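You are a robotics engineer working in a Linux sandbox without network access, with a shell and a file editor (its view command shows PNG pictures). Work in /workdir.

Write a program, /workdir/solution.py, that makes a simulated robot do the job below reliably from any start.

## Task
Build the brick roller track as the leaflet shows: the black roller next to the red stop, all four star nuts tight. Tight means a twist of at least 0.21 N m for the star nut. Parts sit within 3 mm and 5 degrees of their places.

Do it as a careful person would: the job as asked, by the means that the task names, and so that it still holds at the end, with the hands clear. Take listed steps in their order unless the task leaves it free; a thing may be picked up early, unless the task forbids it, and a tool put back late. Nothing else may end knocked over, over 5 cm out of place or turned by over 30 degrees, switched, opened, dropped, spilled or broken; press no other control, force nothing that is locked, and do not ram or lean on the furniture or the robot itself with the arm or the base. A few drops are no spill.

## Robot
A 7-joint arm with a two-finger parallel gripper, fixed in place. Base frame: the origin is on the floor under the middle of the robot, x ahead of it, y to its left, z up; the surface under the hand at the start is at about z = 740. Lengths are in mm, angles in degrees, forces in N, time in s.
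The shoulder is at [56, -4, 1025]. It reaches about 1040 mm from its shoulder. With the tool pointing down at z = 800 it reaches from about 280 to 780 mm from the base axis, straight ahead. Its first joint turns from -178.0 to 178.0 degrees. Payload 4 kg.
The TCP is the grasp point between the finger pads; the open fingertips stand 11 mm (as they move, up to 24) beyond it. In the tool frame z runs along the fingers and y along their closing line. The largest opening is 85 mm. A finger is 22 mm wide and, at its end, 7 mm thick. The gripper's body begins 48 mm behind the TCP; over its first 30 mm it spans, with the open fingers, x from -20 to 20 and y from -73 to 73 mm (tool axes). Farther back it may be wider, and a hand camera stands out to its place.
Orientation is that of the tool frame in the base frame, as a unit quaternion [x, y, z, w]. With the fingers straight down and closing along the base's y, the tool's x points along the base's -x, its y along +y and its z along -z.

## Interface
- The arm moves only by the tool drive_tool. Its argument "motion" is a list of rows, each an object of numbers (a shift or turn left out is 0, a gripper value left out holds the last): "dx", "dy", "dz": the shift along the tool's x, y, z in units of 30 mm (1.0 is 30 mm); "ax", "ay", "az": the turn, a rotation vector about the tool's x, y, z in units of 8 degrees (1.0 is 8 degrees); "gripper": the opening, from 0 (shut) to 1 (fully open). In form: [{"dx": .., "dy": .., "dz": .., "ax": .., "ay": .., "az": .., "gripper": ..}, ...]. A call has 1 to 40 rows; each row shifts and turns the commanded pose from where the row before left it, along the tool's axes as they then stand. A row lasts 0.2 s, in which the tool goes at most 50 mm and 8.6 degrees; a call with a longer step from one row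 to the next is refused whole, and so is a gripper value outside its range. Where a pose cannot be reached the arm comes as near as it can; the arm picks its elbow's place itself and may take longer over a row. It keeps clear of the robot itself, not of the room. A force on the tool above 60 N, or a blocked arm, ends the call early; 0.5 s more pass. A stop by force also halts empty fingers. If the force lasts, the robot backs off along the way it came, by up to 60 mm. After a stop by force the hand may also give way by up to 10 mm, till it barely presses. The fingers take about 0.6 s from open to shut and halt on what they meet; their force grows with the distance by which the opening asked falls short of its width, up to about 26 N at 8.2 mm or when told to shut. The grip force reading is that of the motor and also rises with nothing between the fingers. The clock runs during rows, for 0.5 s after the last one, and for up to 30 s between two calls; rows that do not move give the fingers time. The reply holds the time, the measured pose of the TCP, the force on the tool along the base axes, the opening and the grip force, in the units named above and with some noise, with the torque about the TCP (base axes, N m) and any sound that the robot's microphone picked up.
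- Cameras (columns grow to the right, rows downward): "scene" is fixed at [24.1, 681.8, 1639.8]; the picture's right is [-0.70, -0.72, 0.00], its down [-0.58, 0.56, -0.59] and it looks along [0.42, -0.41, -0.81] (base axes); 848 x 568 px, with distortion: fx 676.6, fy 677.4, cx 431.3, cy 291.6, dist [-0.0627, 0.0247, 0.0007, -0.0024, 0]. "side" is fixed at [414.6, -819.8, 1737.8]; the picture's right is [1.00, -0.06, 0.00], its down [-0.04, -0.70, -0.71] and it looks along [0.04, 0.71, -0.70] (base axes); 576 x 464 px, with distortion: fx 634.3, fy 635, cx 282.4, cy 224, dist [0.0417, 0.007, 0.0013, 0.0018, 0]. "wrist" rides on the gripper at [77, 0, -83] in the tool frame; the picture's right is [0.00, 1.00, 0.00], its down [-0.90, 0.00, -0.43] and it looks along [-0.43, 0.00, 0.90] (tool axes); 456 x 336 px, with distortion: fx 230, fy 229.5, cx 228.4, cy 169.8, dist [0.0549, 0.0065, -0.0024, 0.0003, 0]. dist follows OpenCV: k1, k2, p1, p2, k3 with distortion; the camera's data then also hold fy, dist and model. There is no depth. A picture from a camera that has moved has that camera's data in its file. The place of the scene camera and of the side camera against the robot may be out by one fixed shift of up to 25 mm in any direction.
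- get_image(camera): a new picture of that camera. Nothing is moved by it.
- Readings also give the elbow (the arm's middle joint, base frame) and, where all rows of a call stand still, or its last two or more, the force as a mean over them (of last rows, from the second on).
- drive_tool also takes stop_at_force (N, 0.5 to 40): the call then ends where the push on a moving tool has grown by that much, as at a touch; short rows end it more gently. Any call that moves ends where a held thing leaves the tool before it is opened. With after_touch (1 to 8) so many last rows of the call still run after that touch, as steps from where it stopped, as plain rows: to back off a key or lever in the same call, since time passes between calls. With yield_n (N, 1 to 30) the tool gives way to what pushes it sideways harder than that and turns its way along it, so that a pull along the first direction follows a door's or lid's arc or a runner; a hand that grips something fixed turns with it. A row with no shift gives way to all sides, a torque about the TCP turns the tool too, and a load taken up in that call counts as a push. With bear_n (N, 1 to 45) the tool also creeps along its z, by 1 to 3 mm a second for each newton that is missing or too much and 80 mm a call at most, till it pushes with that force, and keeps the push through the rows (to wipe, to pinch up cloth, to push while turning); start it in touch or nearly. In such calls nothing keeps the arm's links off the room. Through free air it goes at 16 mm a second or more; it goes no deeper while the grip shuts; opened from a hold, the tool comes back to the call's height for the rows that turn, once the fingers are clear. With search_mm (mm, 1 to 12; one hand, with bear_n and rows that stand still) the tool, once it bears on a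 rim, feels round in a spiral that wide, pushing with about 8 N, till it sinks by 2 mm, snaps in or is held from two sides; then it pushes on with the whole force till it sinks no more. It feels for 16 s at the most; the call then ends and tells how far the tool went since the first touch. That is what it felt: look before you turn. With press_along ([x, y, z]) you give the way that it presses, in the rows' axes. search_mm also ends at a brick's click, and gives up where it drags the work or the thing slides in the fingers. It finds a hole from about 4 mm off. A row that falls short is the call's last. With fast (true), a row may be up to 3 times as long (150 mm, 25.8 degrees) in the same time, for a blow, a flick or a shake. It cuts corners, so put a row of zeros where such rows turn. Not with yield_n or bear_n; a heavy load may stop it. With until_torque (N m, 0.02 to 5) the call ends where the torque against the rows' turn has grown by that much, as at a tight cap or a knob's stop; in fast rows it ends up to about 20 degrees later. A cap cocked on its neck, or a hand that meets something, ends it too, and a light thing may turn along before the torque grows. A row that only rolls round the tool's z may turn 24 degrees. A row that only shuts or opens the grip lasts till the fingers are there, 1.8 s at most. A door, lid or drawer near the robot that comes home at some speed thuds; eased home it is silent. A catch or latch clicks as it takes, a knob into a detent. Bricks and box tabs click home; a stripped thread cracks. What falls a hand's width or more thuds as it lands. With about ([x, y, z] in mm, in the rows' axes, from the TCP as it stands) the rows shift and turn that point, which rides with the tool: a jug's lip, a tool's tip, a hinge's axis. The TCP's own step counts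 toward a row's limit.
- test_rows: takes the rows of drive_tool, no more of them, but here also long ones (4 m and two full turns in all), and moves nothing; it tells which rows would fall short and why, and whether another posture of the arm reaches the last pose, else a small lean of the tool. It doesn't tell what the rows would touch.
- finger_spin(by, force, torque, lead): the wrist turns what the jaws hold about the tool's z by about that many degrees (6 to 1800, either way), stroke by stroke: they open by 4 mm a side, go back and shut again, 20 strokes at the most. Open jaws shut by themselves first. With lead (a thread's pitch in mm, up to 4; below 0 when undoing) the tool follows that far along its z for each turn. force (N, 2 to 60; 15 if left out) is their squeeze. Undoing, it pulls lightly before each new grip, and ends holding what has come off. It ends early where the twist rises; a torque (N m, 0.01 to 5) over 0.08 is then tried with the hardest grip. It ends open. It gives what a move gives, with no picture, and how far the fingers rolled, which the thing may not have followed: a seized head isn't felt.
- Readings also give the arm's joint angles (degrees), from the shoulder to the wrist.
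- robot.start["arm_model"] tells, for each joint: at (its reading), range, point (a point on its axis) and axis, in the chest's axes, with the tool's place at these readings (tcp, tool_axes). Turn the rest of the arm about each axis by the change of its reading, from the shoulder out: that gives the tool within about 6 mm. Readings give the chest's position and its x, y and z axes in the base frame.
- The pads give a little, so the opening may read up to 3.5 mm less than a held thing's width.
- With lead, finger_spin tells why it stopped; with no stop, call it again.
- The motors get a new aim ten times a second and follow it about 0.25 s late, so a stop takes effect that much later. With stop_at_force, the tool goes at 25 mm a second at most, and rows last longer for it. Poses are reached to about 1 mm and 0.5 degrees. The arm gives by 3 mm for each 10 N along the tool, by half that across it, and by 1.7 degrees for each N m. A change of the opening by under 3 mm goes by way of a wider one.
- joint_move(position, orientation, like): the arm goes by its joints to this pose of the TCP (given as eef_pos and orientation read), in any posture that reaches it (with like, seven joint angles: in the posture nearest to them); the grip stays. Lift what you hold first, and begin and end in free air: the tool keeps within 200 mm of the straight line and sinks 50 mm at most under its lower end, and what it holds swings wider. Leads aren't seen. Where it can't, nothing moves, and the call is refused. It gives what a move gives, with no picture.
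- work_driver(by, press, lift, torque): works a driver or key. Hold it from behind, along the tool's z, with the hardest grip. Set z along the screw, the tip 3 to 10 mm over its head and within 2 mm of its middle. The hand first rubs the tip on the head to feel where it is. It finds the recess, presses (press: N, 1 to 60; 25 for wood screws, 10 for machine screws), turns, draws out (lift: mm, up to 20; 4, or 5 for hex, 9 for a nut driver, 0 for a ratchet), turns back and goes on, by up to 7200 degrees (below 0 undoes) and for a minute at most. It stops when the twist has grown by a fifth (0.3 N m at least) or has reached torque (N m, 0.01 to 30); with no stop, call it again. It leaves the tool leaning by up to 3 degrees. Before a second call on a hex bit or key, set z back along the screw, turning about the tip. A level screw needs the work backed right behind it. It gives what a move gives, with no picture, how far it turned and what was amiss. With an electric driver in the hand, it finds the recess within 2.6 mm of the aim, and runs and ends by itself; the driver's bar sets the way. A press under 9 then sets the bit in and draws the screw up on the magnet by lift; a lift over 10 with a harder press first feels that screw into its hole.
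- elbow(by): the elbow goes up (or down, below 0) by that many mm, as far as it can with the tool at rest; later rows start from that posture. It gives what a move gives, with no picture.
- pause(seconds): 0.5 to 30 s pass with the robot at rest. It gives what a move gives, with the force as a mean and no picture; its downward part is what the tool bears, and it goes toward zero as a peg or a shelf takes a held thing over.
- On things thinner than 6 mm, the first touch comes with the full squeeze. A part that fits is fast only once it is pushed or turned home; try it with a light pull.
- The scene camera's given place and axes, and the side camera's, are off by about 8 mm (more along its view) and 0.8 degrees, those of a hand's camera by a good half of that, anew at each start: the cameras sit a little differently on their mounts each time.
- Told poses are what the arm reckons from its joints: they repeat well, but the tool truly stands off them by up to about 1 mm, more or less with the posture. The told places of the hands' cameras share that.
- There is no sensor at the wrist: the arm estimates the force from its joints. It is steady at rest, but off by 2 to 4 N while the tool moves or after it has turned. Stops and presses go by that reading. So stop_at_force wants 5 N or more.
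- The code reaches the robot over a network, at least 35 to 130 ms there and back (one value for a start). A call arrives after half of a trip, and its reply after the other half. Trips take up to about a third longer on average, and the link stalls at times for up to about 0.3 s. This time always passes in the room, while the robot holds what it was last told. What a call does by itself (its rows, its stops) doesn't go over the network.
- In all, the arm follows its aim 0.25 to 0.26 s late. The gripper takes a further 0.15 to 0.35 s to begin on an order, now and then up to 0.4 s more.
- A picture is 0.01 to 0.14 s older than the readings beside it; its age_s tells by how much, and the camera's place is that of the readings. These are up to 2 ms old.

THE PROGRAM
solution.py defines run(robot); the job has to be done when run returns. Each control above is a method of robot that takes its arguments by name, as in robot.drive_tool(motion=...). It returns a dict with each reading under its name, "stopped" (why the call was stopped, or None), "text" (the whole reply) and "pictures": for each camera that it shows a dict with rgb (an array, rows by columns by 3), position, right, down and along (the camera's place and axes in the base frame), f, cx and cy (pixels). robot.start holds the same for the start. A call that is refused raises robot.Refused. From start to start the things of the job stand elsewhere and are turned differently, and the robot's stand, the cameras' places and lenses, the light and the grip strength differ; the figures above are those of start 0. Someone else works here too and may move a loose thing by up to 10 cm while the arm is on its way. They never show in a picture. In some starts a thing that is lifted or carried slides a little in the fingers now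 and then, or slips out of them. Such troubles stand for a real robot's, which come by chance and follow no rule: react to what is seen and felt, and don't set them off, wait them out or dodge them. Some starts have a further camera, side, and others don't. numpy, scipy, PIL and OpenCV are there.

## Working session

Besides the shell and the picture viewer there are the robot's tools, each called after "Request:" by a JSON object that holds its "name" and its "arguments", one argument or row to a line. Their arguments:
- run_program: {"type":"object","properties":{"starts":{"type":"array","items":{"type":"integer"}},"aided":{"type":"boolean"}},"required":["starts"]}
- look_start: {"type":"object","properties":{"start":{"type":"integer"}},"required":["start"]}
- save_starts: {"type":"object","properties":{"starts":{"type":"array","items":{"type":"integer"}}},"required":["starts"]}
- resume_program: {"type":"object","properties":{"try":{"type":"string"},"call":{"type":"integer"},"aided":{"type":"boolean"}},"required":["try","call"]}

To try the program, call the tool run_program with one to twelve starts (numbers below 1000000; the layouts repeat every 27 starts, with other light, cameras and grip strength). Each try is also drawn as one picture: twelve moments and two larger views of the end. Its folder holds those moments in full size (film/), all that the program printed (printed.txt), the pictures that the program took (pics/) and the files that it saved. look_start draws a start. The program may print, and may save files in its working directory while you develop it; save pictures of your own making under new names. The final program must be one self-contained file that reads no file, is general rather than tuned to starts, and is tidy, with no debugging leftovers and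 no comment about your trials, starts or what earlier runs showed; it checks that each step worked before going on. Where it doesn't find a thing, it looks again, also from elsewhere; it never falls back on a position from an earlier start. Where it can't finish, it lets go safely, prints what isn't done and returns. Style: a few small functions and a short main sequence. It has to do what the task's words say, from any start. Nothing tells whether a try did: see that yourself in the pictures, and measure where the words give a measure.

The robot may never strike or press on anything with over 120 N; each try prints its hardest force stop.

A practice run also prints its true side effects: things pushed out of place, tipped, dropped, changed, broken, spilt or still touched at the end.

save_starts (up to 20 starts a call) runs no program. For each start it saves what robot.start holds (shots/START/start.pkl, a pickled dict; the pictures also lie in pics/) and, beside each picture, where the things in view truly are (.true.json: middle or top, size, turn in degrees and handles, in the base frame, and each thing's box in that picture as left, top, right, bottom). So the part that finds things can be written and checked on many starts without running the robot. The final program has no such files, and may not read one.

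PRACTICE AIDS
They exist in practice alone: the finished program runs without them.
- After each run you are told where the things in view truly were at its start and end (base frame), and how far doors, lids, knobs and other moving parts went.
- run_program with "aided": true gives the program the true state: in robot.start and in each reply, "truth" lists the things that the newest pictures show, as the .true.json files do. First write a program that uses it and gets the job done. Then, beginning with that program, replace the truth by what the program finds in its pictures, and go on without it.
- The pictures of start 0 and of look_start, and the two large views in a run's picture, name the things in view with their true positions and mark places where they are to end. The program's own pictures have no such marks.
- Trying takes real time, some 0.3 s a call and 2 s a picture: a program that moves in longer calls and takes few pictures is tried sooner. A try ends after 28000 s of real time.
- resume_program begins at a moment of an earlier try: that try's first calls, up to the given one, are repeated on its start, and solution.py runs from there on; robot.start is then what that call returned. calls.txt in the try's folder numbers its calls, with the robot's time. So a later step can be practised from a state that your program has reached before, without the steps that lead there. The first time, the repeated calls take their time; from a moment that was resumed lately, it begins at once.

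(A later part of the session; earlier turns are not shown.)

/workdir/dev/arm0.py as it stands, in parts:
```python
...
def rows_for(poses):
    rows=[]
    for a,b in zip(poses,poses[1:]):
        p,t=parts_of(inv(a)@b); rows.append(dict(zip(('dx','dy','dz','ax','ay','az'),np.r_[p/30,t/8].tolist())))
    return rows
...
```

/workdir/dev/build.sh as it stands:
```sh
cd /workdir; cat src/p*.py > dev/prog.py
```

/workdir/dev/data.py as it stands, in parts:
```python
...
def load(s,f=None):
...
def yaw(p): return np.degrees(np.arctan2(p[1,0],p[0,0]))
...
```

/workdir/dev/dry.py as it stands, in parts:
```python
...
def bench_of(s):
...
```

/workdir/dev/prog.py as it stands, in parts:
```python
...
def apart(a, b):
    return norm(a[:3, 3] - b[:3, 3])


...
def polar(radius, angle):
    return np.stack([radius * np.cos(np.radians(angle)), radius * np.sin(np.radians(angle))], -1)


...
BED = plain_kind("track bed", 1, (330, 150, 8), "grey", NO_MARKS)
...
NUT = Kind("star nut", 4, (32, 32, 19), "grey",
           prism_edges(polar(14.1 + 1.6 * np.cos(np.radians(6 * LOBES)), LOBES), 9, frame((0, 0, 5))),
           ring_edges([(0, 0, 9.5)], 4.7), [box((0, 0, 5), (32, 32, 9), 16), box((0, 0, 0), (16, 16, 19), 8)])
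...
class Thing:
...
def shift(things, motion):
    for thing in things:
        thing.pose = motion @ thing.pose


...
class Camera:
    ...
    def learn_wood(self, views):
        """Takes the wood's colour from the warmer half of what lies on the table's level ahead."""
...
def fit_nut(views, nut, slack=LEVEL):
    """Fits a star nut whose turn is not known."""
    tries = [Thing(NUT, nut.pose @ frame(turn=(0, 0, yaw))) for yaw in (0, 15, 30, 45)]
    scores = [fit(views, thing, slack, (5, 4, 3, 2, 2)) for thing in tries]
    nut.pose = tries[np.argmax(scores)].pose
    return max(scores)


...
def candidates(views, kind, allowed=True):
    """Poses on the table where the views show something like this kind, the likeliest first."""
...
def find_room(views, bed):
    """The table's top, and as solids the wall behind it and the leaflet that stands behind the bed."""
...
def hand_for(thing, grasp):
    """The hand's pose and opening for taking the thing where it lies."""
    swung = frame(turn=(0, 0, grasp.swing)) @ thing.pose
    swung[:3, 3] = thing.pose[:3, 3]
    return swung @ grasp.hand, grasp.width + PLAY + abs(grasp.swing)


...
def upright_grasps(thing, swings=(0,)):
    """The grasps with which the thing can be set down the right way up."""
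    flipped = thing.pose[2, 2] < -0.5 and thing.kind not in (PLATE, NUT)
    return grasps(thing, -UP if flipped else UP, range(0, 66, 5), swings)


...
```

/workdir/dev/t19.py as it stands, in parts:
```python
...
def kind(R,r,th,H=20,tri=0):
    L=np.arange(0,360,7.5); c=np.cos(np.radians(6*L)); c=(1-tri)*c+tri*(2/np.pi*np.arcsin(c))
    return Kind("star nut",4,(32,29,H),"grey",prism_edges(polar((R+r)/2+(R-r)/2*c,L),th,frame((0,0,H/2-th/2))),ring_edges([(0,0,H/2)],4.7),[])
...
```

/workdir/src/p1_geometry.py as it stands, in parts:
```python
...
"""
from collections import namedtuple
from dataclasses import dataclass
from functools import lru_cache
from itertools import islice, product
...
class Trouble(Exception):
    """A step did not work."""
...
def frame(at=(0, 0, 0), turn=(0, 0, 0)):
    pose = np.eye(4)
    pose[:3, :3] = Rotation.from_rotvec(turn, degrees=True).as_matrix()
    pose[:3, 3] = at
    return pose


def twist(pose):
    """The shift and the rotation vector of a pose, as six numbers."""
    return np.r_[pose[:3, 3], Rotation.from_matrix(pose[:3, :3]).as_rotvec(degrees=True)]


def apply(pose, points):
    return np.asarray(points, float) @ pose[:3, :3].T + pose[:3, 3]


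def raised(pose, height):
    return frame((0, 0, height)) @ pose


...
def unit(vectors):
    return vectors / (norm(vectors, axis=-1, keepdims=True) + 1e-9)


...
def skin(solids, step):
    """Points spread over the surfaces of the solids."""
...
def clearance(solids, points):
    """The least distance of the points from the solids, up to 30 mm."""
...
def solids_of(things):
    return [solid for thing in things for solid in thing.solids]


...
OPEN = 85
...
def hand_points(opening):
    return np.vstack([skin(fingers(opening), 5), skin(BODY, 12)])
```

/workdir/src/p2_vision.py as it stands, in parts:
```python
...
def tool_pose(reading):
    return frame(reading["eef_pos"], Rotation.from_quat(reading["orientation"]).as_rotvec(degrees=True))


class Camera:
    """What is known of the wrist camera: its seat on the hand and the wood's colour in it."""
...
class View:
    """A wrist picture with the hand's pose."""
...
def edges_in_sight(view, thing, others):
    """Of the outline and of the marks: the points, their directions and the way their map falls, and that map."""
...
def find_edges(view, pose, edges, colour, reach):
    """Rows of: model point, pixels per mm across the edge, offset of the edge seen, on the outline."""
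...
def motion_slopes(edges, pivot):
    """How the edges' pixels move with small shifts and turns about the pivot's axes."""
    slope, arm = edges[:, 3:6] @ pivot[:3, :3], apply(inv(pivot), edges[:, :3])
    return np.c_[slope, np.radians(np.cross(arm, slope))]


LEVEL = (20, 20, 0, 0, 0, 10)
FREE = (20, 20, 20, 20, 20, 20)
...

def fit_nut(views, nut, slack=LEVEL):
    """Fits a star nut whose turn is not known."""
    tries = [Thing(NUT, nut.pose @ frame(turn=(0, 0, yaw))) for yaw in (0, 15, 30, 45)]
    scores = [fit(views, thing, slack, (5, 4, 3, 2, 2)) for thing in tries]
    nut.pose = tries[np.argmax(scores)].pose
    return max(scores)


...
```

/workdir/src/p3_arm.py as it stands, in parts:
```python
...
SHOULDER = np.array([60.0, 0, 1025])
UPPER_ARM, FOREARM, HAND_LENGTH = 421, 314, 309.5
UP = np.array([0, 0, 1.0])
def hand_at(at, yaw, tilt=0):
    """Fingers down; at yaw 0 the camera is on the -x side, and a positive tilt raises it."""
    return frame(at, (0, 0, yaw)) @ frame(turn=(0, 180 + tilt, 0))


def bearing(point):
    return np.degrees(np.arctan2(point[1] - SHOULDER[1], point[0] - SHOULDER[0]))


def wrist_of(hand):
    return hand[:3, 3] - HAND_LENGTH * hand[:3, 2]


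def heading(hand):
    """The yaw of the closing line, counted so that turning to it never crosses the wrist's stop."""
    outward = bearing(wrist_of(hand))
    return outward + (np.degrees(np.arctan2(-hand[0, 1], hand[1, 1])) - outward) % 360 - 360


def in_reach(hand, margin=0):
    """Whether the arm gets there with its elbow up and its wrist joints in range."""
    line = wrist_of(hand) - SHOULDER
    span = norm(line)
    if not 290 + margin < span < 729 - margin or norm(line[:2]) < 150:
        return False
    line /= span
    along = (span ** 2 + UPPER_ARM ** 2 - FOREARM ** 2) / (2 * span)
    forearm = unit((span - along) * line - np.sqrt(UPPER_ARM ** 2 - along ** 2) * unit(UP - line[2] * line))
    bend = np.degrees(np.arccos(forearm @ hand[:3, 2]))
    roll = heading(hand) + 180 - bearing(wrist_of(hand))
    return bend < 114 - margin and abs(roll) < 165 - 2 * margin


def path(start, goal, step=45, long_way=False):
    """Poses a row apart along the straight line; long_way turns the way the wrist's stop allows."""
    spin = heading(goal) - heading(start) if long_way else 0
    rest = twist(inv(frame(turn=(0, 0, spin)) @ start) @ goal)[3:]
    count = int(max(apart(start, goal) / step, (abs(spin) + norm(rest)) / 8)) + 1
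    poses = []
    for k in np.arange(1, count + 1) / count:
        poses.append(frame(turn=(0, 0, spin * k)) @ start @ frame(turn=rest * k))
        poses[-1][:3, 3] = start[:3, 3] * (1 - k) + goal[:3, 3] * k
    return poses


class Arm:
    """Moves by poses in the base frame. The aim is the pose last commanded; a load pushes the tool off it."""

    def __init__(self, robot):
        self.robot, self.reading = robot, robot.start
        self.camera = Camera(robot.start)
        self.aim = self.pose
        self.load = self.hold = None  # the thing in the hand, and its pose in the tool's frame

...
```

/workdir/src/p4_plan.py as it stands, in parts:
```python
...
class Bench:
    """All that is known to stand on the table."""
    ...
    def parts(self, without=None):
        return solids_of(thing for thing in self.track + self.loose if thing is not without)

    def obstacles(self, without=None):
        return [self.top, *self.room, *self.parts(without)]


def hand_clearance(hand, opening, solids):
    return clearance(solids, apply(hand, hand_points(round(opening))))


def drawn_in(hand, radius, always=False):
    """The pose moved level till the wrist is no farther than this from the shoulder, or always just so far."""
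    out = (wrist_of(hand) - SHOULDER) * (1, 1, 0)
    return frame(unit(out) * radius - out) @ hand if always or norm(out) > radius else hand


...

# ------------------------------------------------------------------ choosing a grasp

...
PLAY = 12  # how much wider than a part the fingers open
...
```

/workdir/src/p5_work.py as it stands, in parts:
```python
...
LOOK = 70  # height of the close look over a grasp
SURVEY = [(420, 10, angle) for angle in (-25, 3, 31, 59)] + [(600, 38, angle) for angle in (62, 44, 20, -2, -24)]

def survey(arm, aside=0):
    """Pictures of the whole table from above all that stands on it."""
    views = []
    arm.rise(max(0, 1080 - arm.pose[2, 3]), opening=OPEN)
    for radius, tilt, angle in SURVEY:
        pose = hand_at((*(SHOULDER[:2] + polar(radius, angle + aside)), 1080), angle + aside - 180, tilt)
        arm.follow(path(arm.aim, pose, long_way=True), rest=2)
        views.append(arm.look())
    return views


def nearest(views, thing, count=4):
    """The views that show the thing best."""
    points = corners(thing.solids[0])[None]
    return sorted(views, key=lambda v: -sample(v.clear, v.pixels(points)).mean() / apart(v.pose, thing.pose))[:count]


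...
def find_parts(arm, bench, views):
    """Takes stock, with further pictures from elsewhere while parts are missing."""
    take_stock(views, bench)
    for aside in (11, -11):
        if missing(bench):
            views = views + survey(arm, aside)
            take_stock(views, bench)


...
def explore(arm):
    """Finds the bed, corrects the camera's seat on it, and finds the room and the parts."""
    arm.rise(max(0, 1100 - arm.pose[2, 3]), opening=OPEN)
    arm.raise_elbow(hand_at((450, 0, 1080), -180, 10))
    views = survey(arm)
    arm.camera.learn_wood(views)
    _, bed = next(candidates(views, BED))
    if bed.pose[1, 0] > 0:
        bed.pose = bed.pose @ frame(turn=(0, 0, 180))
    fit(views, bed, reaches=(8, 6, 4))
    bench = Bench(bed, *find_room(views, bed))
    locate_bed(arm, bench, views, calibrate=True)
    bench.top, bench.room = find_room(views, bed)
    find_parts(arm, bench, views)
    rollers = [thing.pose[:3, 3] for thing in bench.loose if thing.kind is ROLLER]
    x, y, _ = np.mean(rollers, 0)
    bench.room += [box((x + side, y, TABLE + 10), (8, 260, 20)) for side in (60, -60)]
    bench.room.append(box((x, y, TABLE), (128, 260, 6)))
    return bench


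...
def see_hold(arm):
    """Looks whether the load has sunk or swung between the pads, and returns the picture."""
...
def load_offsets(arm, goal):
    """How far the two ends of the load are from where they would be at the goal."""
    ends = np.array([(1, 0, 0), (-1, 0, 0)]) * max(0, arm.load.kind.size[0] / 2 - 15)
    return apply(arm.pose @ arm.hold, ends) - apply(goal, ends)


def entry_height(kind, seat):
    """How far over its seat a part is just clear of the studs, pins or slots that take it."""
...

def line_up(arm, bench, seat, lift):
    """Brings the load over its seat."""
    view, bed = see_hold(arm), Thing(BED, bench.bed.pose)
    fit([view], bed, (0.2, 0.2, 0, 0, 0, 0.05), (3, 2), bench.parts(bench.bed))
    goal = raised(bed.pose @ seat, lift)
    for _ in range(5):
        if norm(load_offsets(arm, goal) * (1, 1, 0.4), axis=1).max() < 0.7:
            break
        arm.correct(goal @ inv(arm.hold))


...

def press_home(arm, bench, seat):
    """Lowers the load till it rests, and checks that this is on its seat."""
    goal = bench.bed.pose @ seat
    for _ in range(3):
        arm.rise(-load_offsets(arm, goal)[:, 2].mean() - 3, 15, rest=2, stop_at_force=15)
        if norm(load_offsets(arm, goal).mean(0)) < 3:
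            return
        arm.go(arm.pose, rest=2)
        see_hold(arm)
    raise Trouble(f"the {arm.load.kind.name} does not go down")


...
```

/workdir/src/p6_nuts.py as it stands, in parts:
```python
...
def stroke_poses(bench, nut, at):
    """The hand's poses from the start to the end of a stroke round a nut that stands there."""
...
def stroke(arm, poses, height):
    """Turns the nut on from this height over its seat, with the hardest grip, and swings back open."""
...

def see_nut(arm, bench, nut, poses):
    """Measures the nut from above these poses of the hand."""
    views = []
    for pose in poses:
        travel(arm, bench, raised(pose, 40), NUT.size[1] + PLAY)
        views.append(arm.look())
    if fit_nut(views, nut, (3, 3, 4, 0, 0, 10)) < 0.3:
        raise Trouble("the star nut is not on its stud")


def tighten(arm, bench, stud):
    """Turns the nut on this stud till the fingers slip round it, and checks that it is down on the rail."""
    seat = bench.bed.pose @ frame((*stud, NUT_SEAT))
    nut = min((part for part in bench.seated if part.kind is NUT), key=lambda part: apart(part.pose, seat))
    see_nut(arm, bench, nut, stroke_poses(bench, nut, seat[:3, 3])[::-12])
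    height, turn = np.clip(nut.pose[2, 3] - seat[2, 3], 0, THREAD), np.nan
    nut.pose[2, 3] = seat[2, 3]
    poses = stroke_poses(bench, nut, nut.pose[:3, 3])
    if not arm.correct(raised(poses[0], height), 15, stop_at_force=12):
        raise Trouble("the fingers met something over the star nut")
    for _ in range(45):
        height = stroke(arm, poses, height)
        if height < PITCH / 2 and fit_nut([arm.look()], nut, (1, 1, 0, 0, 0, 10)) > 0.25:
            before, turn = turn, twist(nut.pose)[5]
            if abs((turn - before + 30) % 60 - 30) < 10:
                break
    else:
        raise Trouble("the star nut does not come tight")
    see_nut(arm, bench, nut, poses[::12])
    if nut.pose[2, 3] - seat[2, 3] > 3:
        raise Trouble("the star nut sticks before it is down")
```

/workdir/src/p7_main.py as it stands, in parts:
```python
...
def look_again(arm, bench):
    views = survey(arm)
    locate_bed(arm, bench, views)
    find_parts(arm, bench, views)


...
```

```bash
cd /workdir && cp -r src dev/src_027 && python3 - <<'E'
import re
def sub(path,old,new):
    s=open(path).read(); assert s.count(old)==1,(path,old[:60],s.count(old)); open(path,'w').write(s.replace(old,new))
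def between(path,a,b,new):
    s=open(path).read(); i=s.index(a); j=s.index(b,i) if b else len(s); open(path,'w').write(s[:i]+new+s[j:])
open('/workdir/dev/ed.py','w').write('''
def sub(path,old,new):
    path='/workdir/src/'+path; s=open(path).read(); assert s.count(old)==1,(path,old[:60],s.count(old)); open(path,'w').write(s.replace(old,new))
def between(path,a,b,new):
    path='/workdir/src/'+path; s=open(path).read(); i=s.index(a); j=s.index(b,i) if b else len(s); open(path,'w').write(s[:i]+new+s[j:])
''')
E
cd dev && python3 - <<'E'
from ed import *
sub('p1_geometry.py','from collections import namedtuple\n','from collections import namedtuple\nfrom contextlib import suppress\n')
between('p2_vision.py','LEVEL = (20','def fit_nut','''def edges_found(view, thing, groups, reach):
    return np.vstack([np.zeros((0, 8))] + [find_edges(view, thing.pose, edges, colour, reach)
                                           for edges, colour in groups if edges.size])


def robust_step(slopes, offsets, reach, done=0):
    """Least squares that outliers do not sway; each unknown is held to about 1 from where it began."""
    step = np.zeros(slopes.shape[1])
    for tolerance in np.geomspace(reach, reach / 4, 8):
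        weighted = slopes.T / (1 + ((offsets - slopes @ step) / tolerance) ** 2) ** 2
        step = np.linalg.solve(weighted @ slopes + np.eye(len(step)), weighted @ offsets - done)
    return step


def nudge(thing, pivot, change):
    thing.pose = pivot @ frame(change[:3], change[3:6]) @ inv(pivot) @ thing.pose


LEVEL = (20, 20, 0, 0, 0, 10)
FREE = (20, 20, 20, 20, 20, 20)
BLUR = 0.5  # pixels by which a colour's outline may seem wider or narrower
CAMERA_SLACK = (5, 5, 5, 1, 1, 1)
ARM_SLACK = (0.6, 0.6, 0.6, 0.07, 0.07, 0.07)


def fit(views, thing, slack=LEVEL, reaches=(6, 4, 3, 2, 2), others=(), pivot=None):
    """Moves the thing, as far as its slack about the pivot lets it, onto its edges in the views.

    Returns the share of edges that agree.
    """
    groups = [list(edges_in_sight(view, thing, others)) for view in views]
    pivot = frame(thing.pose[:3, 3]) if pivot is None else pivot
    slack, done = np.r_[slack, BLUR], np.zeros(7)
    for reach in reaches:
        edges = np.vstack([edges_found(view, thing, group, reach) for view, group in zip(views, groups)])
        found = edges[~np.isnan(edges[:, 6])]
        if len(found) < 10:
            return 0.0
        slopes = np.c_[motion_slopes(found, pivot), found[:, 7]] * slack
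        step = robust_step(slopes, found[:, 6], reach, done)
        done[:6] += step[:6]
        nudge(thing, pivot, step * slack)
        pivot = pivot @ frame((step * slack)[:3])
    return float((np.abs(found[:, 6] - slopes @ step) < 1).sum() / len(edges))


def calibrate(views, things):
    """Corrects the camera's seat and the things' places together, allowing for the arm's error in each view."""
    pairs = [(view, thing, list(edges_in_sight(view, thing, solids_of(t for t in things if t is not thing))))
             for view, thing in product(views, things)]
    slack = np.r_[LEVEL, BLUR]
    for reach in (6, 4, 3, 2, 2):
        rows = []
        for view, thing, groups in pairs:
            found = edges_found(view, thing, groups, reach)
            own = np.c_[motion_slopes(found, frame(thing.pose[:3, 3])), found[:, 7]] * slack
            rows.append(np.c_[found[:, 6], -motion_slopes(found, view.pose) * CAMERA_SLACK,
                              np.kron([t is thing for t in things], own),
                              np.kron([v is view for v in views], motion_slopes(found, view.hand) * ARM_SLACK)])
        rows = np.vstack(rows)
        rows = rows[~np.isnan(rows[:, 0])]
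        step = robust_step(rows[:, 1:], rows[:, 0], reach)
        views[0].camera.mount = views[0].camera.mount @ frame(*np.split(step[:6] * CAMERA_SLACK, 2))
        for thing, change in zip(things, step[6:6 + 7 * len(things)].reshape(-1, 7)):
            nudge(thing, frame(thing.pose[:3, 3]), change * slack)


''')

between('p3_arm.py','def in_reach','def path','''def in_reach(hand, margin=0):
    """Whether the arm gets there with its elbow up and its wrist bent downward and in range."""
    line = wrist_of(hand) - SHOULDER
    span = norm(line)
    if not 290 + margin < span < REACH - margin or norm(line[:2]) < 150:
        return False
    line /= span
    along = (span ** 2 + UPPER_ARM ** 2 - FOREARM ** 2) / (2 * span)
    forearm = unit((span - along) * line - np.sqrt(UPPER_ARM ** 2 - along ** 2) * unit(UP - line[2] * line))
    bend = np.degrees(np.arccos(forearm @ hand[:3, 2]))
    downward = np.cross(forearm, hand[:3, 2]) @ unit(np.cross(UP, line)) > margin / 40
    roll = heading(hand) + 180 - bearing(wrist_of(hand))
    return downward and bend < 114 - margin and abs(roll) < 160 - 2 * margin


''')
sub('p3_arm.py','UPPER_ARM, FOREARM, HAND_LENGTH = 421, 314, 309.5','UPPER_ARM, FOREARM, HAND_LENGTH, REACH = 421, 314, 309.5, 729')
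between('p3_arm.py','class Arm:',None,'''def rows_for(start, moves):
    """The rows for these poses and openings of the fingers, and the pose at their end."""
    rows = []
    for move in moves:
        if np.isscalar(move):
            rows.append({"gripper": min(move / OPEN, 1.0)})
        else:
            step = twist(inv(start) @ move) / (30, 30, 30, 8, 8, 8)
            rows.append(dict(zip(("dx", "dy", "dz", "ax", "ay", "az"), step.tolist())))
            start = move
    return rows, start


class Arm:
    """Moves by poses in the base frame. The aim is the pose last commanded; a load pushes the tool off it."""

    def __init__(self, robot):
        self.robot, self.reading = robot, robot.start
        self.camera = Camera(robot.start)
        self.aim = self.pose
        self.load = self.hold = None  # the thing in the hand, and its pose in the tool's frame

    @property
    def pose(self):
        return tool_pose(self.reading)

    @property
    def width(self):
        return self.reading["width"]

    def call(self, control, **arguments):
        try:
            return getattr(self.robot, control)(**arguments)
        except self.robot.Refused as refusal:
            raise Trouble(refusal) from None

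    def can_follow(self, poses):
        rows, _ = rows_for(self.aim, poses[::-(len(poses) // 40 + 1)][::-1])
        return "would fall short" not in self.call("test_rows", motion=rows)

    def follow(self, moves, opening=None, rest=0, **options):
        """Drives through poses and openings of the fingers; false where a stop that was asked for ended it."""
        moves = moves + moves[-1:] * rest
        for first in range(0, len(moves), 40):
            rows, aim = rows_for(self.aim, moves[first:first + 40])
            if opening is not None:
                rows[0]["gripper"] = min(opening / OPEN, 1.0)
            self.reading = self.call("drive_tool", motion=rows, **options)
            stopped, miss = self.reading["stopped"], twist(inv(aim) @ self.pose)
            if stopped or norm(miss[:3]) > 15 or norm(miss[3:]) > 5:
                self.aim = self.pose
                if options and stopped and "left the tool" not in stopped:
                    return False
                raise Trouble(stopped or "the arm fell short of its way")
            self.aim = aim
        return True

    def go(self, goal, step=45, **options):
        return self.follow(path(self.aim, goal, step), **options)

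    def rise(self, height, step=45, **options):
        return self.go(raised(self.aim, height), step, **options)

    def correct(self, goal, step=45, **options):
        """Moves by as much as the tool is measured to be off the goal."""
        self.aim = self.pose
        return self.go(goal, step, rest=2, **options)

    def grip(self, opening):
        self.follow([opening])

    def look(self):
        picture = self.call("get_image", camera="wrist")["pictures"]["wrist"]
        return View(self.camera, picture, self.pose, min(self.width, OPEN))

    def pose_at(self, angles):
        """The tool's pose at these joint angles."""
        start, model = self.robot.start, self.robot.start["arm_model"]
        pose = chest = frame(start["chest position"])
        for angle, at, point, axis in zip(angles, model["at"], model["point"], model["axis"]):
            pose = pose @ frame(point, np.multiply(axis, angle - at)) @ frame(np.negative(point))
        return pose @ inv(chest) @ tool_pose(start)

    def move_joints(self, angles):
        pose = self.pose_at(angles)
        self.reading = self.call("joint_move", position=pose[:3, 3].tolist(), like=angles.tolist(),
                                 orientation=Rotation.from_matrix(pose[:3, :3]).as_quat().tolist())
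        self.aim = self.pose
        if self.reading["stopped"]:
            raise Trouble(self.reading["stopped"])

    def points(self, opening=0):
        """Points on the hand and its load, in the tool's frame."""
        points = hand_points(round(min(OPEN, max(self.width, opening))))
        return np.vstack([points, apply(self.hold, skin(self.load.kind.solids, 8))]) if self.load else points
''')

between('p4_plan.py','def drawn_in','# ------------------------------------------------------------------ choosing','''def drawn_in(hand, radius=REACH, always=False):
    """The pose moved level till it is in reach and the wrist no farther out than this, or always just so far."""
    x, y, z = wrist_of(hand) - SHOULDER
    out, radius = np.array([x, y, 0]), min(radius, np.sqrt((REACH - 2) ** 2 - z ** 2))
    return frame(unit(out) * radius - out) @ hand if always or norm(out) > radius else hand


def routes(start, goal, solids, points):
    """Ways up, across and down on which these points of hand and load stay clear, over the studs if they can."""
    room = min(12, *(clearance(solids, apply(pose, points)) - 1 for pose in (start, goal)))
    for level, radius in product((860, 900, 950, 1010, 1060, 825, 790, 0), (None, 560, 440)):
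        first, last = (drawn_in(raised(pose, max(0, level - apply(pose, points)[:, 2].min())))
                       for pose in (start, goal))
        stops = [first, last, goal]
        if radius:
            inner = path(drawn_in(first, radius), drawn_in(last, radius), long_way=True)
            stops[1:1] = drawn_in(first, radius), drawn_in(inner[len(inner) // 2], radius, always=True), inner[-1]
        onward = [pose for a, b in zip(stops, stops[1:]) for pose in path(a, b, long_way=True)]
        poses = path(start, first) + onward
        if all(in_reach(pose) for pose in onward) and all(
                clearance(solids, apply(pose, points)) > room
                for a, b in zip([start, *poses], poses) for pose in path(a, b, 20)):
            yield [b for a, b in zip([start, *poses], poses) if not np.allclose(a, b)] or [goal]


def unwind(arm, solids):
    """Lifts the hand and takes the arm by its joints into the posture of rest, on the clearest of a few ways."""
    with suppress(Trouble):
        arm.go(drawn_in(raised(arm.aim, max(0, 1080 - arm.aim[2, 3])), 600))
    now, points = np.array(arm.reading["joint angles"]), arm.points()
    rest = np.array([np.clip(bearing(wrist_of(arm.pose)), -20, 50), 20, 0, 90, 0, 60, 0])

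    def way(leading, step):
        stops = now, np.where(np.isin(range(1, 8), leading), rest, now), rest
        return [angles for a, b in zip(stops, stops[1:])
                for angles in np.linspace(a, b, int(np.ceil(np.abs(b - a).max() / step)) + 1)[1:]]

    leading = max(([], [2], [1, 2, 3, 4], [5, 6, 7], [2, 4], [4, 5, 6]), key=lambda joints: min(
        (clearance(solids, apply(arm.pose_at(angles), points)) for angles in way(joints, 5)), default=0))
    for angles in way(leading, 40):
        arm.move_joints(angles)


def travel(arm, bench, goal, opening=None, onward=()):
    """Takes the hand and its load to the goal by a clear way, into a posture from which it reaches the onward poses."""
    solids, points = bench.obstacles(arm.load), arm.points(opening or 0)
    for unwound in (False, True):
        if unwound:
            unwind(arm, solids)
        arm.aim = arm.pose
        for poses in islice(routes(arm.aim, goal, solids, points), 8):
            if arm.can_follow([*poses, *onward]):
                return arm.follow(poses, opening, rest=2)
    raise Trouble("no clear way for the hand")


''')
E
grep -n "raise_elbow\|calibrate\|travel(" ../src/*.py; cat dry.py
```

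```text
../src/p2_vision.py:168:def calibrate(views, things):
../src/p4_plan.py:69:def travel(arm, bench, goal, opening=None, onward=()):
../src/p5_work.py:79:def locate_bed(arm, bench, views=(), calibrate=False):
../src/p5_work.py:86:            travel(arm, bench, pose, OPEN)
../src/p5_work.py:89:    if fit(views, bench.bed, LEVEL, (8, 6, 4, 3, 2, 2, 2), bench.parts(bench.bed), calibrate=calibrate) < 0.6:
../src/p5_work.py:97:    arm.raise_elbow(hand_at((450, 0, 1080), -180, 10))
../src/p5_work.py:105:    locate_bed(arm, bench, views, calibrate=True)
../src/p5_work.py:129:    travel(arm, bench, raised(hand, LOOK), opening)
../src/p5_work.py:234:    travel(arm, bench, raised(place, 25) @ inv(arm.hold))
../src/p5_work.py:265:    travel(arm, bench, raised(bench.bed.pose @ seat, lift) @ inv(arm.hold))
../src/p6_nuts.py:38:        travel(arm, bench, raised(pose, 40), NUT.size[1] + PLAY)
"""planner-only run on the saved surveys"""
from data import *
import time,sys,os
KN={k.name:k for k in KINDS+(BED,)}
def bench_of(s):
    f=f'/workdir/data/bench{s}.pkl'
    if not os.path.exists(f):
        cam,V,tr=load(s); S=V['survey']
        _,bed=next(candidates(S,BED))
        if bed.pose[1,0]>0: bed.pose=bed.pose@frame(turn=(0,0,180))
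        fit(S,bed,reaches=(8,6,4)); fit(S+V['calib'],bed,reaches=(8,6,4,3,2,2,2),calibrate=True)
        b=Bench(bed,*find_room(S,bed)); take_stock(S,b)
        pickle.dump((bed.pose,b.top,b.room,[(t.kind.name,t.pose,t.black) for t in b.loose]),open(f,'wb'))
    bp,top,room,loose=pickle.load(open(f,'rb'))
    b=Bench(Thing(BED,bp),top,room); b.loose=[Thing(KN[n],p,k) for n,p,k in loose]
    x,y,_=np.mean([t.pose[:3,3] for t in b.loose if t.kind is ROLLER],0)
    b.room+=[box((x+side,y,TABLE+10),(8,260,20)) for side in(60,-60)]+[box((x,y,TABLE),(128,260,6))]
    return b
class Fake(Arm):
    def __init__(s): s.aim=hand_at((450,0,1080),-180,10); s.load=None; s.w=85; s.reading={'wrist_force':[0,0,0]}
    pose=property(lambda s:s.aim); width=property(lambda s:s.w)
    def follow(s,moves,opening=None,rest=0,**o):
        for m in moves:
            if np.isscalar(m): s.w=m
            else: s.aim=m
        if opening is not None: s.w=opening
        return True
    def look(s): return None
out=[]
def tilt(h): return round(np.degrees(np.arccos(-h[2,2])))
def pick(arm,bench,thing,grasp):
    hand,opening=hand_for(thing,grasp); travel(arm,bench,raised(hand,prog.LOOK),opening)
    arm.aim=raised(hand,40); arm.w=grasp.width; arm.load,arm.hold=thing,inv(grasp.hand); out.append('%s%d%s'%(thing.kind.name.split()[-1][:2],tilt(hand),'s%d'%grasp.swing*bool(grasp.swing)))
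def press(arm,bench,seat): arm.aim=bench.bed.pose@seat@inv(arm.hold)
def tighten(arm,bench,stud):
    seat=bench.bed.pose@frame((*stud,NUT_SEAT)); P=stroke_poses(bench,bench.seated[-1],seat[:3,3]); out.append('T%d'%tilt(P[0]))
    for p in P[::-12]: travel(arm,bench,raised(p,40),44)
sd=prog.set_down
def set_down(arm,bench,place): out.append('->%s'%place[:3,3].round().astype(int).tolist()); sd(arm,bench,place)
def lb(arm,bench):
    n=len(out); f=prog.fit; prog.fit=lambda v,*a,**k:(out.append('V%d'%len(v)) if len(v)<4 else 0) or 1
    LB(arm,bench); prog.fit=f
LB=prog.locate_bed
prog.pick=pick; prog.enter=lambda *a:0; prog.press_home=press; prog.tighten=tighten; prog.see_hold=lambda a:0; prog.set_down=set_down; prog.locate_bed=lb
if __name__=='__main__':
  for s in map(int,sys.argv[1:]):
    b=bench_of(s); arm=Fake(); out.clear(); t=time.time(); m=[k.name for k in missing(b)]
    for name,f,*a in prog.steps():
        try: f(arm,b,*a)
        except Trouble as e:
            out.append('!!%s: %s'%(name,e)); arm.load=None; arm.aim=raised(arm.aim,150)
            if f is prog.mount and a[0] is not SPACER: break
    print(s,m or '','%.0fs'%(time.time()-t),' '.join(out),flush=True)
```

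```bash
cd /workdir/dev && python3 - <<'E'
from ed import *
sub('p3_arm.py','if stopped or norm(miss[:3]) > 15 or norm(miss[3:]) > 5:','if stopped or norm(miss[:3]) > 8 + norm(self.reading["wrist_force"]) or norm(miss[3:]) > 6:')
sub('p4_plan.py','arm.go(drawn_in(raised(arm.aim, max(0, 1080 - arm.aim[2, 3])), 600))','arm.go(drawn_in(raised(arm.aim, max(0, 1050 - arm.aim[2, 3]))))')
between('p5_work.py','def survey','def nearest','''def survey(arm, solids=(), aside=0):
    """Pictures of the whole table from above all that stands on it."""
    views = []
    unwind(arm, solids)
    for radius, tilt, angle in SURVEY:
        pose = hand_at((*(SHOULDER[:2] + polar(radius, angle + aside)), 1080), angle + aside - 180, tilt)
        arm.follow(path(arm.aim, pose, long_way=True), OPEN, rest=2)
        views.append(arm.look())
    return views


def look_from(arm, bench, poses):
    """Pictures from those of the poses that the hand can get to."""
    views = []
    for pose in poses:
        if in_reach(pose, 2) and hand_clearance(pose, OPEN, bench.obstacles()) > 8:
            travel(arm, bench, pose, OPEN)
            views.append(arm.look())
    return views


''')
sub('p5_work.py','views = views + survey(arm, aside)','views = views + survey(arm, bench.obstacles(), aside)')
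between('p5_work.py','def locate_bed','    rollers = [thing.pose[:3, 3]','''def find_bed(views):
    """The bed as the survey shows it, with its pins to the right."""
    for _, bed in candidates(views, BED):
        if bed.pose[1, 0] > 0:
            bed.pose = bed.pose @ frame(turn=(0, 0, 180))
        fit(views, bed, reaches=(8, 6, 4))
        return bed
    raise Trouble("the track bed was not found")


def round_the_bed(arm, bench):
    stands = (((30, -40, 200), 0, 30), ((60, -70, 170), 0, 40), ((0, -110, 220), -90, 25),
              ((0, -80, 210), -90, 5), ((-30, -50, 200), -180, 30))
    return look_from(arm, bench, [bench.bed.pose @ hand_at(*stand) for stand in stands])


def round_a_plate(arm, bench):
    """Close pictures of the nearer side plate, with the hand turned to four sides."""
    spots = [apply(thing.pose, (x, 0, 55)) for thing in bench.loose if thing.kind is PLATE for x in (-78, 0, 78)]
    at = min(spots, key=lambda point: abs(norm(point - SHOULDER) - 580), default=apply(bench.bed.pose, (0, 0, 130)))
    return look_from(arm, bench, [hand_at(at, bearing(at) - yaw) for yaw in (45, 135, 225, 315)])


def move_track(bench, pose):
    shift(bench.track, pose @ inv(bench.bed.pose))


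def locate_bed(arm, bench, views=()):
    """Measures the bed from several sides, and takes along what sits on it."""
    bed = Thing(BED, bench.bed.pose)
    views = [*views, *round_the_bed(arm, bench)]
    if fit(views, bed, LEVEL, (8, 6, 4, 3, 2, 2, 2), bench.parts(bench.bed)) < 0.6:
        raise Trouble("the track bed is not where it was seen")
    move_track(bench, bed.pose)


def explore(arm):
    """Finds the bed, the room and the parts, and corrects the camera's seat on them."""
    views = survey(arm)
    arm.camera.learn_wood(views)
    bed = find_bed(views)
    bench = Bench(bed, *find_room(views, bed))
    views += round_the_bed(arm, bench)
    calibrate(views, [bed])
    bench.top, bench.room = find_room(views, bed)
    find_parts(arm, bench, views)
    views += round_a_plate(arm, bench)
    calibrate(views, [bed] + [thing for thing in bench.loose if thing.kind is not ROLLER])
''')
sub('p5_work.py','travel(arm, bench, raised(hand, LOOK), opening)','travel(arm, bench, raised(hand, LOOK), opening, [hand])')
sub('p5_work.py','travel(arm, bench, raised(place, 25) @ inv(arm.hold))','travel(arm, bench, raised(place, 25) @ inv(arm.hold), onward=[place @ inv(arm.hold)])')
sub('p5_work.py','''    travel(arm, bench, raised(bench.bed.pose @ seat, lift) @ inv(arm.hold))
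''','''    hand = bench.bed.pose @ seat @ inv(arm.hold)
    travel(arm, bench, raised(hand, lift), onward=[hand])
''')
between('p5_work.py','def line_up','def press_home','''def check_track(view, bench):
    """Trouble if the picture does not show the bed and its plates where they are thought to be."""
    edges = np.vstack([edges_found(view, part, edges_in_sight(view, part, bench.parts(part)), 3)
                       for part in bench.track if part.kind in (BED, PLATE)])
    if len(edges) > 30 and np.mean(np.abs(edges[:, 6]) < 2.5) < 0.35:
        raise Trouble("the track bed is not where it was seen")


def line_up(arm, goal):
    """Brings the load to the goal."""
    see_hold(arm)
    for _ in range(5):
        if norm(load_offsets(arm, goal) * (1, 1, 0.4), axis=1).max() < 0.7:
            break
        arm.correct(goal @ inv(arm.hold))


def enter(arm, bench, seat):
    """Lowers the load a little way onto its studs or pins or into its slots, till both ends have gone in.

    Where it stands on them instead, it is lifted and tried a little to the side.
    """
    entry, goal = entry_height(arm.load.kind, seat), bench.bed.pose @ seat
    for x, y in ((0, 0), (1.8, 0), (-1.8, 0), (0, 1.8), (0, -1.8), (0, 0), *polar(3, np.arange(0, 360, 45))):
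        line_up(arm, goal @ frame((x, y, 0)) @ frame(goal[2, :3] * (entry + 4)))
        above = arm.aim
        arm.rise(-4 - min(8, entry + 1), 4, rest=2, stop_at_force=12)
        check_track(see_hold(arm), bench)
        if load_offsets(arm, goal)[:, 2].max() < entry - min(4, entry / 2):
            return
        arm.go(above, 4, rest=2)
    raise Trouble(f"the {arm.load.kind.name} does not go onto its seat")


''')
sub('p5_work.py','line_up(arm, goal @ frame((x, y, 0)) @ frame(goal[2, :3] * (entry + 4)))','line_up(arm, raised(goal @ frame((x, y, 0)), entry + 4))')
sub('p5_work.py','''        if norm(load_offsets(arm, goal).mean(0)) < 3:
''','''        if norm(load_offsets(arm, goal).mean(0)) < 5:
''')
sub('p6_nuts.py','travel(arm, bench, raised(pose, 40), NUT.size[1] + PLAY)','travel(arm, bench, raised(pose, 40), NUT.size[1] + PLAY, onward)')
sub('p6_nuts.py','def see_nut(arm, bench, nut, poses):','def see_nut(arm, bench, nut, poses, onward=()):')
sub('p7_main.py','''    views = survey(arm)
    locate_bed''','''    views = survey(arm, bench.obstacles())
    locate_bed''')
E
sed -n '/^def tighten/,$p' ../src/p6_nuts.py | head -12
```

```text
def tighten(arm, bench, stud):
    """Turns the nut on this stud till the fingers slip round it, and checks that it is down on the rail."""
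    seat = bench.bed.pose @ frame((*stud, NUT_SEAT))
    nut = min((part for part in bench.seated if part.kind is NUT), key=lambda part: apart(part.pose, seat))
    see_nut(arm, bench, nut, stroke_poses(bench, nut, seat[:3, 3])[::-12])
    height, turn = np.clip(nut.pose[2, 3] - seat[2, 3], 0, THREAD), np.nan
    nut.pose[2, 3] = seat[2, 3]
    poses = stroke_poses(bench, nut, nut.pose[:3, 3])
    if not arm.correct(raised(poses[0], height), 15, stop_at_force=12):
        raise Trouble("the fingers met something over the star nut")
    for _ in range(45):
        height = stroke(arm, poses, height)
```

```bash
cd /workdir/dev && python3 - <<'E'
from ed import *
between('p6_nuts.py','def see_nut','    if fit_nut(views','''def see_nut(arm, bench, nut, poses):
    """Measures the nut from above the end and the start of a stroke."""
    views = []
    for turn in (poses[::-1], poses):
        travel(arm, bench, raised(turn[0], 40), NUT.size[1] + PLAY, turn)
        views.append(arm.look())
''')
sub('p6_nuts.py','stroke_poses(bench, nut, seat[:3, 3])[::-12])','stroke_poses(bench, nut, seat[:3, 3]))')
sub('p6_nuts.py','see_nut(arm, bench, nut, poses[::12])','see_nut(arm, bench, nut, poses)')
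sub('p7_main.py','''    locate_bed(arm, bench, views)
''','''    if fit(views, Thing(BED, bench.bed.pose), reaches=(8, 6, 4, 2), others=bench.parts(bench.bed)) < 0.4:
        move_track(bench, find_bed(views).pose)
    locate_bed(arm, bench, views)
''')
s=open('dry.py').read()
s=s.replace("    def look(s): return None","    def look(s): return None\n    def can_follow(s,p): return True")
s=s.replace("prog.pick=pick;","def unw(arm,solids): out.append('U'); arm.aim=hand_at((480,0,1050),-180,10)\nprog.unwind=unw\nprog.pick=pick;")
open('dry.py','w').write(s)
E
sh build.sh; (python3 dry.py $(seq 0 13) > o1.txt &  python3 dry.py $(seq 14 26) > o2.txt; wait); cat o1.txt o2.txt | sed -e 's/ro10 //g' -e 's/nu10 //g' | cut -c1-230
```

```text
0  4s pl0 pl10 st10 ro0 ba10 ba35 sp10 sp10 sp10 sp40 ra10 ra45 T10 T10 nu20 T10 nu45 T10
1 ['star nut'] 2s pl10 pl30 st10 ba15 ba35 sp10 sp15 sp10 sp30 ra10 ra45 T10 nu15 T20 nu30 T10 !!star nut 4: no star nut was found
2  3s pl10 pl10 st10 ba15 ba35 sp10 sp10 sp40 sp35 ra10 ra45 T10 T10 T10 nu30 T10
3 ['star nut'] 3s pl10 pl10 st10 ro5 ba15 ba35 sp10 sp10 sp10 sp35 ra10 ra40 T10 T10 nu15 T10 !!star nut 4: no star nut was found
4  2s pl10 pl10 st10 ba15 ba35 sp10 sp10 sp10 sp15 ra45 ra45 T10 T10 T10 nu15 T10
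5  2s pl10 pl5 st10 ro0 ba15 ba35 sp10 sp10 sp10 sp25 ra10 ra45 T10 T10 nu20 T10 nu35 T10
6  2s pl10 pl10 st10 ba15 ba35 sp10 sp10 sp10 sp25 ra10 ra45 T10 T10 nu30 T10 nu35 T10
7  3s pl10 pl10 st10 ro0 ba15 ba35 sp10 sp10 sp10 sp40 ra30 ra45 T10 T10 T10 nu50 T10
8  3s pl10 pl10 st10 ba10 ba40s8 ->[386, -152, 745] ba35 sp10 sp10 sp10 sp10 ra10 ra45 T10 T10 T10 nu20 T10
9  3s pl10 pl10 st10 ba15 ba35 sp10 sp10 sp10 sp20 ra10 ra45 T10 T10 nu15 T10 nu25 T10
10  2s pl10 pl10 st10 ba10 ba35 sp10 sp10 sp10 sp15 ra10 ra45 T10 T10 nu25 T10 nu50 T10
11 ['star nut'] 2s pl10 pl10 st10 ba15 ba40 sp10 sp10 sp10 sp30 ra10 ra45 T10 T10 nu45 T10 !!star nut 4: no star nut was found
12  3s pl10 pl0s-8 ->[549, -228, 760] pl10 st10 ba15 ba35 sp10 sp15 sp10 sp15 ra10 ra55 T10 nu15 T20 nu25 T10 nu40 T10
13 ['spacer'] 3s pl10 pl10 st10 ro0 ro5 ba15 ba35 sp10 sp10 sp15 !!spacer 4: no spacer was found ra30 ra40 T10 T10 T10 nu15 T10
14  4s pl15 pl10 st10 ba10 ba35 sp10 sp10 sp45 sp45 ->[502, -310, 750] sp10 ra10 ra45 T10 T10 T10 nu30 T10
15 ['star nut'] 1s pl10 pl10 st10 ba15 !!rear keeper bar: the keeper bar cannot be taken where it lies
16  3s pl10 pl10 st10 ro5 ba10 ba35 sp10 sp10 sp30 sp35 ra10 ra30 T10 nu15 T10 T10 nu20 T10
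17  3s pl10 pl30 st10 ba15 ba35 sp10 sp10 sp10 sp25 ra10 ra45 T10 T10 nu20 T10 nu55 T10
18 ['spacer'] 3s pl10 pl10 st10 ba15 ba35 sp10 sp10 sp25 !!spacer 4: no spacer was found ra10 ra45 T10 T10 nu20 T10 nu55 T10
19 ['star nut'] 2s pl10 pl10 st10 ba15 ba35 sp10 sp10 sp20 sp20 ra10 ra45 T10 T10 nu30 T10 !!star nut 4: no star nut was found
20  2s pl10 pl25 st10 ba10 ba35 sp10 sp10 sp10 sp25 ra30 ra45 T10 T10 T10 nu30 T10
21  2s pl10 pl10 st10 ro0 ba10 ba35 sp10 sp10 sp10 sp10 ra10 ra45 T10 T10 T10 nu30 T10
22  2s pl10 pl10 st10 ba15 ba35 sp10 sp10 sp10 sp10 ra10 ra45 T10 T10 nu20 T10 nu35 T10
23  2s pl10 pl10 st10 ba15 ba35 sp10 sp10 sp10 sp10 ra10 ra45 T10 T10 nu20 T10 nu25 T10
24  3s pl10 pl10 st10 ba15 ba30 sp10 sp10 sp10 sp20 ra10 ra45 T10 nu25 T10 T10 nu40 T10
25  4s pl10 pl10 st5 ba15 ba35 sp10 sp10 sp10 sp40 ra10 ra45 T10 T10 nu20 T10 nu30 T10
26 ['spacer'] 2s pl10 pl25 st10 ba35 ba35 sp10 sp15 sp10 !!spacer 4: no spacer was found ra10 ra45 T10 nu15 T20 T10 nu25 T10
```

```bash
cd /workdir/dev && cat > t23.py <<'E'
from dry import *
for s,kind in((15,KEEPER),(8,KEEPER),(12,PLATE)):
    b=bench_of(s); print(s,'top',b.top.pose[:2,3],b.top.half[:2],[(t.kind.name[-4:],*t.pose[:2,3].round().astype(int).tolist(),round(yaw(t.pose))) for t in b.loose if t.kind in(KEEPER,RAIL,PLATE)])
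    t=max((t for t in b.loose if t.kind is kind),key=lambda t:apart(t.pose,frame(SHOULDER)))
    oth=[b.top,*b.room,*solids_of([b.bed])]+solids_of(x for x in b.loose if x is not t and x.kind not in(PLATE,ROLLER,STOP))
    seen=set()
    for g in upright_grasps(t):
        h,o=hand_for(t,g); k=(tilt(h),round(heading(h)))
        if k in seen or k[0]%10: continue
        seen.add(k); print('  ',k,'span %.0f'%norm(wrist_of(h)-SHOULDER),'roll %.0f'%(heading(h)+180-bearing(wrist_of(h))),in_reach(h,4),in_reach(raised(h,70),2),'clr %.1f'%hand_clearance(h,o,oth))
E
python3 t23.py; cd ..; python3 - <<'E'
import cv2
im=cv2.imread('/workdir/shots/15/pics/000_scene.png') if __import__('os').path.exists('/workdir/shots/15/pics/000_scene.png') else None
print(None if im is None else im.shape)
E
ls shots/15 shots/15/pics
```

```text
15 top [597. 261.] [249. 579.] [('late', 635, 61, 0), ('late', 525, 548, 173), ('rail', 587, 622, 8), ('rail', 555, -33, -1), (' bar', 557, 15, 2), (' bar', 542, 782, 178)]
   (40, -2) span 1037 roll 129 False False clr 2.4
   (40, -182) span 837 roll -73 False False clr 2.4
   (50, -2) span 1064 roll 131 False False clr -12.4
   (50, -182) span 828 roll -76 False False clr 2.3
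   (60, -2) span 1089 roll 132 False False clr -43.1
   (60, -182) span 825 roll -78 False False clr 2.3
   (30, -2) span 994 roll 126 False False clr 2.5
   (30, -182) span 859 roll -69 False False clr 2.5
   (10, -2) span 949 roll 122 False False clr 2.5
   (10, -182) span 894 roll -64 False False clr 2.5
   (0, -2) span 920 roll 119 False False clr 2.5
   (20, -2) span 978 roll 125 False False clr 2.5
   (0, -182) span 920 roll -61 False False clr 2.5
   (20, -182) span 870 roll -67 False False clr 2.5
8 top [548. 197.] [248. 617.] [('late', 505, 423, 178), ('late', 481, -37, -1), ('rail', 499, 525, 0), ('rail', 585, -130, 1), (' bar', 504, 684, 173), (' bar', 499, -83, 177)]
   (40, -7) span 925 roll 127 False False clr 2.4
   (40, -187) span 750 roll -79 False False clr 2.4
   (50, -7) span 951 roll 129 False False clr -23.0
   (50, -187) span 745 roll -82 False False clr 2.3
   (60, -7) span 976 roll 131 False False clr -49.9
   (60, -187) span 747 roll -84 False False clr 2.3
   (30, -7) span 884 roll 124 False False clr 2.5
   (30, -187) span 766 roll -74 False False clr 2.5
   (10, -7) span 843 roll 119 False False clr 2.5
   (10, -187) span 794 roll -68 False False clr 2.5
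   (0, -7) span 817 roll 116 False False clr 2.5
   (20, -7) span 870 roll 122 False False clr 2.5
   (0, -187) span 817 roll -64 False False clr 2.5
   (20, -187) span 775 roll -72 False False clr 2.5
12 top [647. 228.] [249. 596.] [('late', 572, 29, -1), ('late', 586, 473, -1), ('rail', 587, -79, 178), ('rail', 669, 602, 174), (' bar', 568, 528, 6), (' bar', 604, -31, 1)]
   (10, -181) span 670 roll -46 True True clr 12.3
   (10, -1) span 752 roll 140 False False clr -2.9
(568, 848, 3)
shots/15:
pics
start.pkl

shots/15/pics:
000_scene.json
000_scene.png
000_scene.true.json
000_side.json
000_side.png
000_side.true.json
000_wrist.json
000_wrist.png
000_wrist.true.json/workdir/dev/dry.py:31: RuntimeWarning: invalid value encountered in arccos
  def tilt(h): return round(np.degrees(np.arccos(-h[2,2])))
Traceback (most recent call last):
  File "/workdir/dev/t23.py", line 8, in <module>
    h,o=hand_for(t,g); k=(tilt(h),round(heading(h)))
                          ~~~~^^^
  File "/workdir/dev/dry.py", line 31, in tilt
    def tilt(h): return round(np.degrees(np.arccos(-h[2,2])))
                        ~~~~~^^^^^^^^^^^^^^^^^^^^^^^^^^^^^^^^
ValueError: cannot convert float NaN to integer
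```

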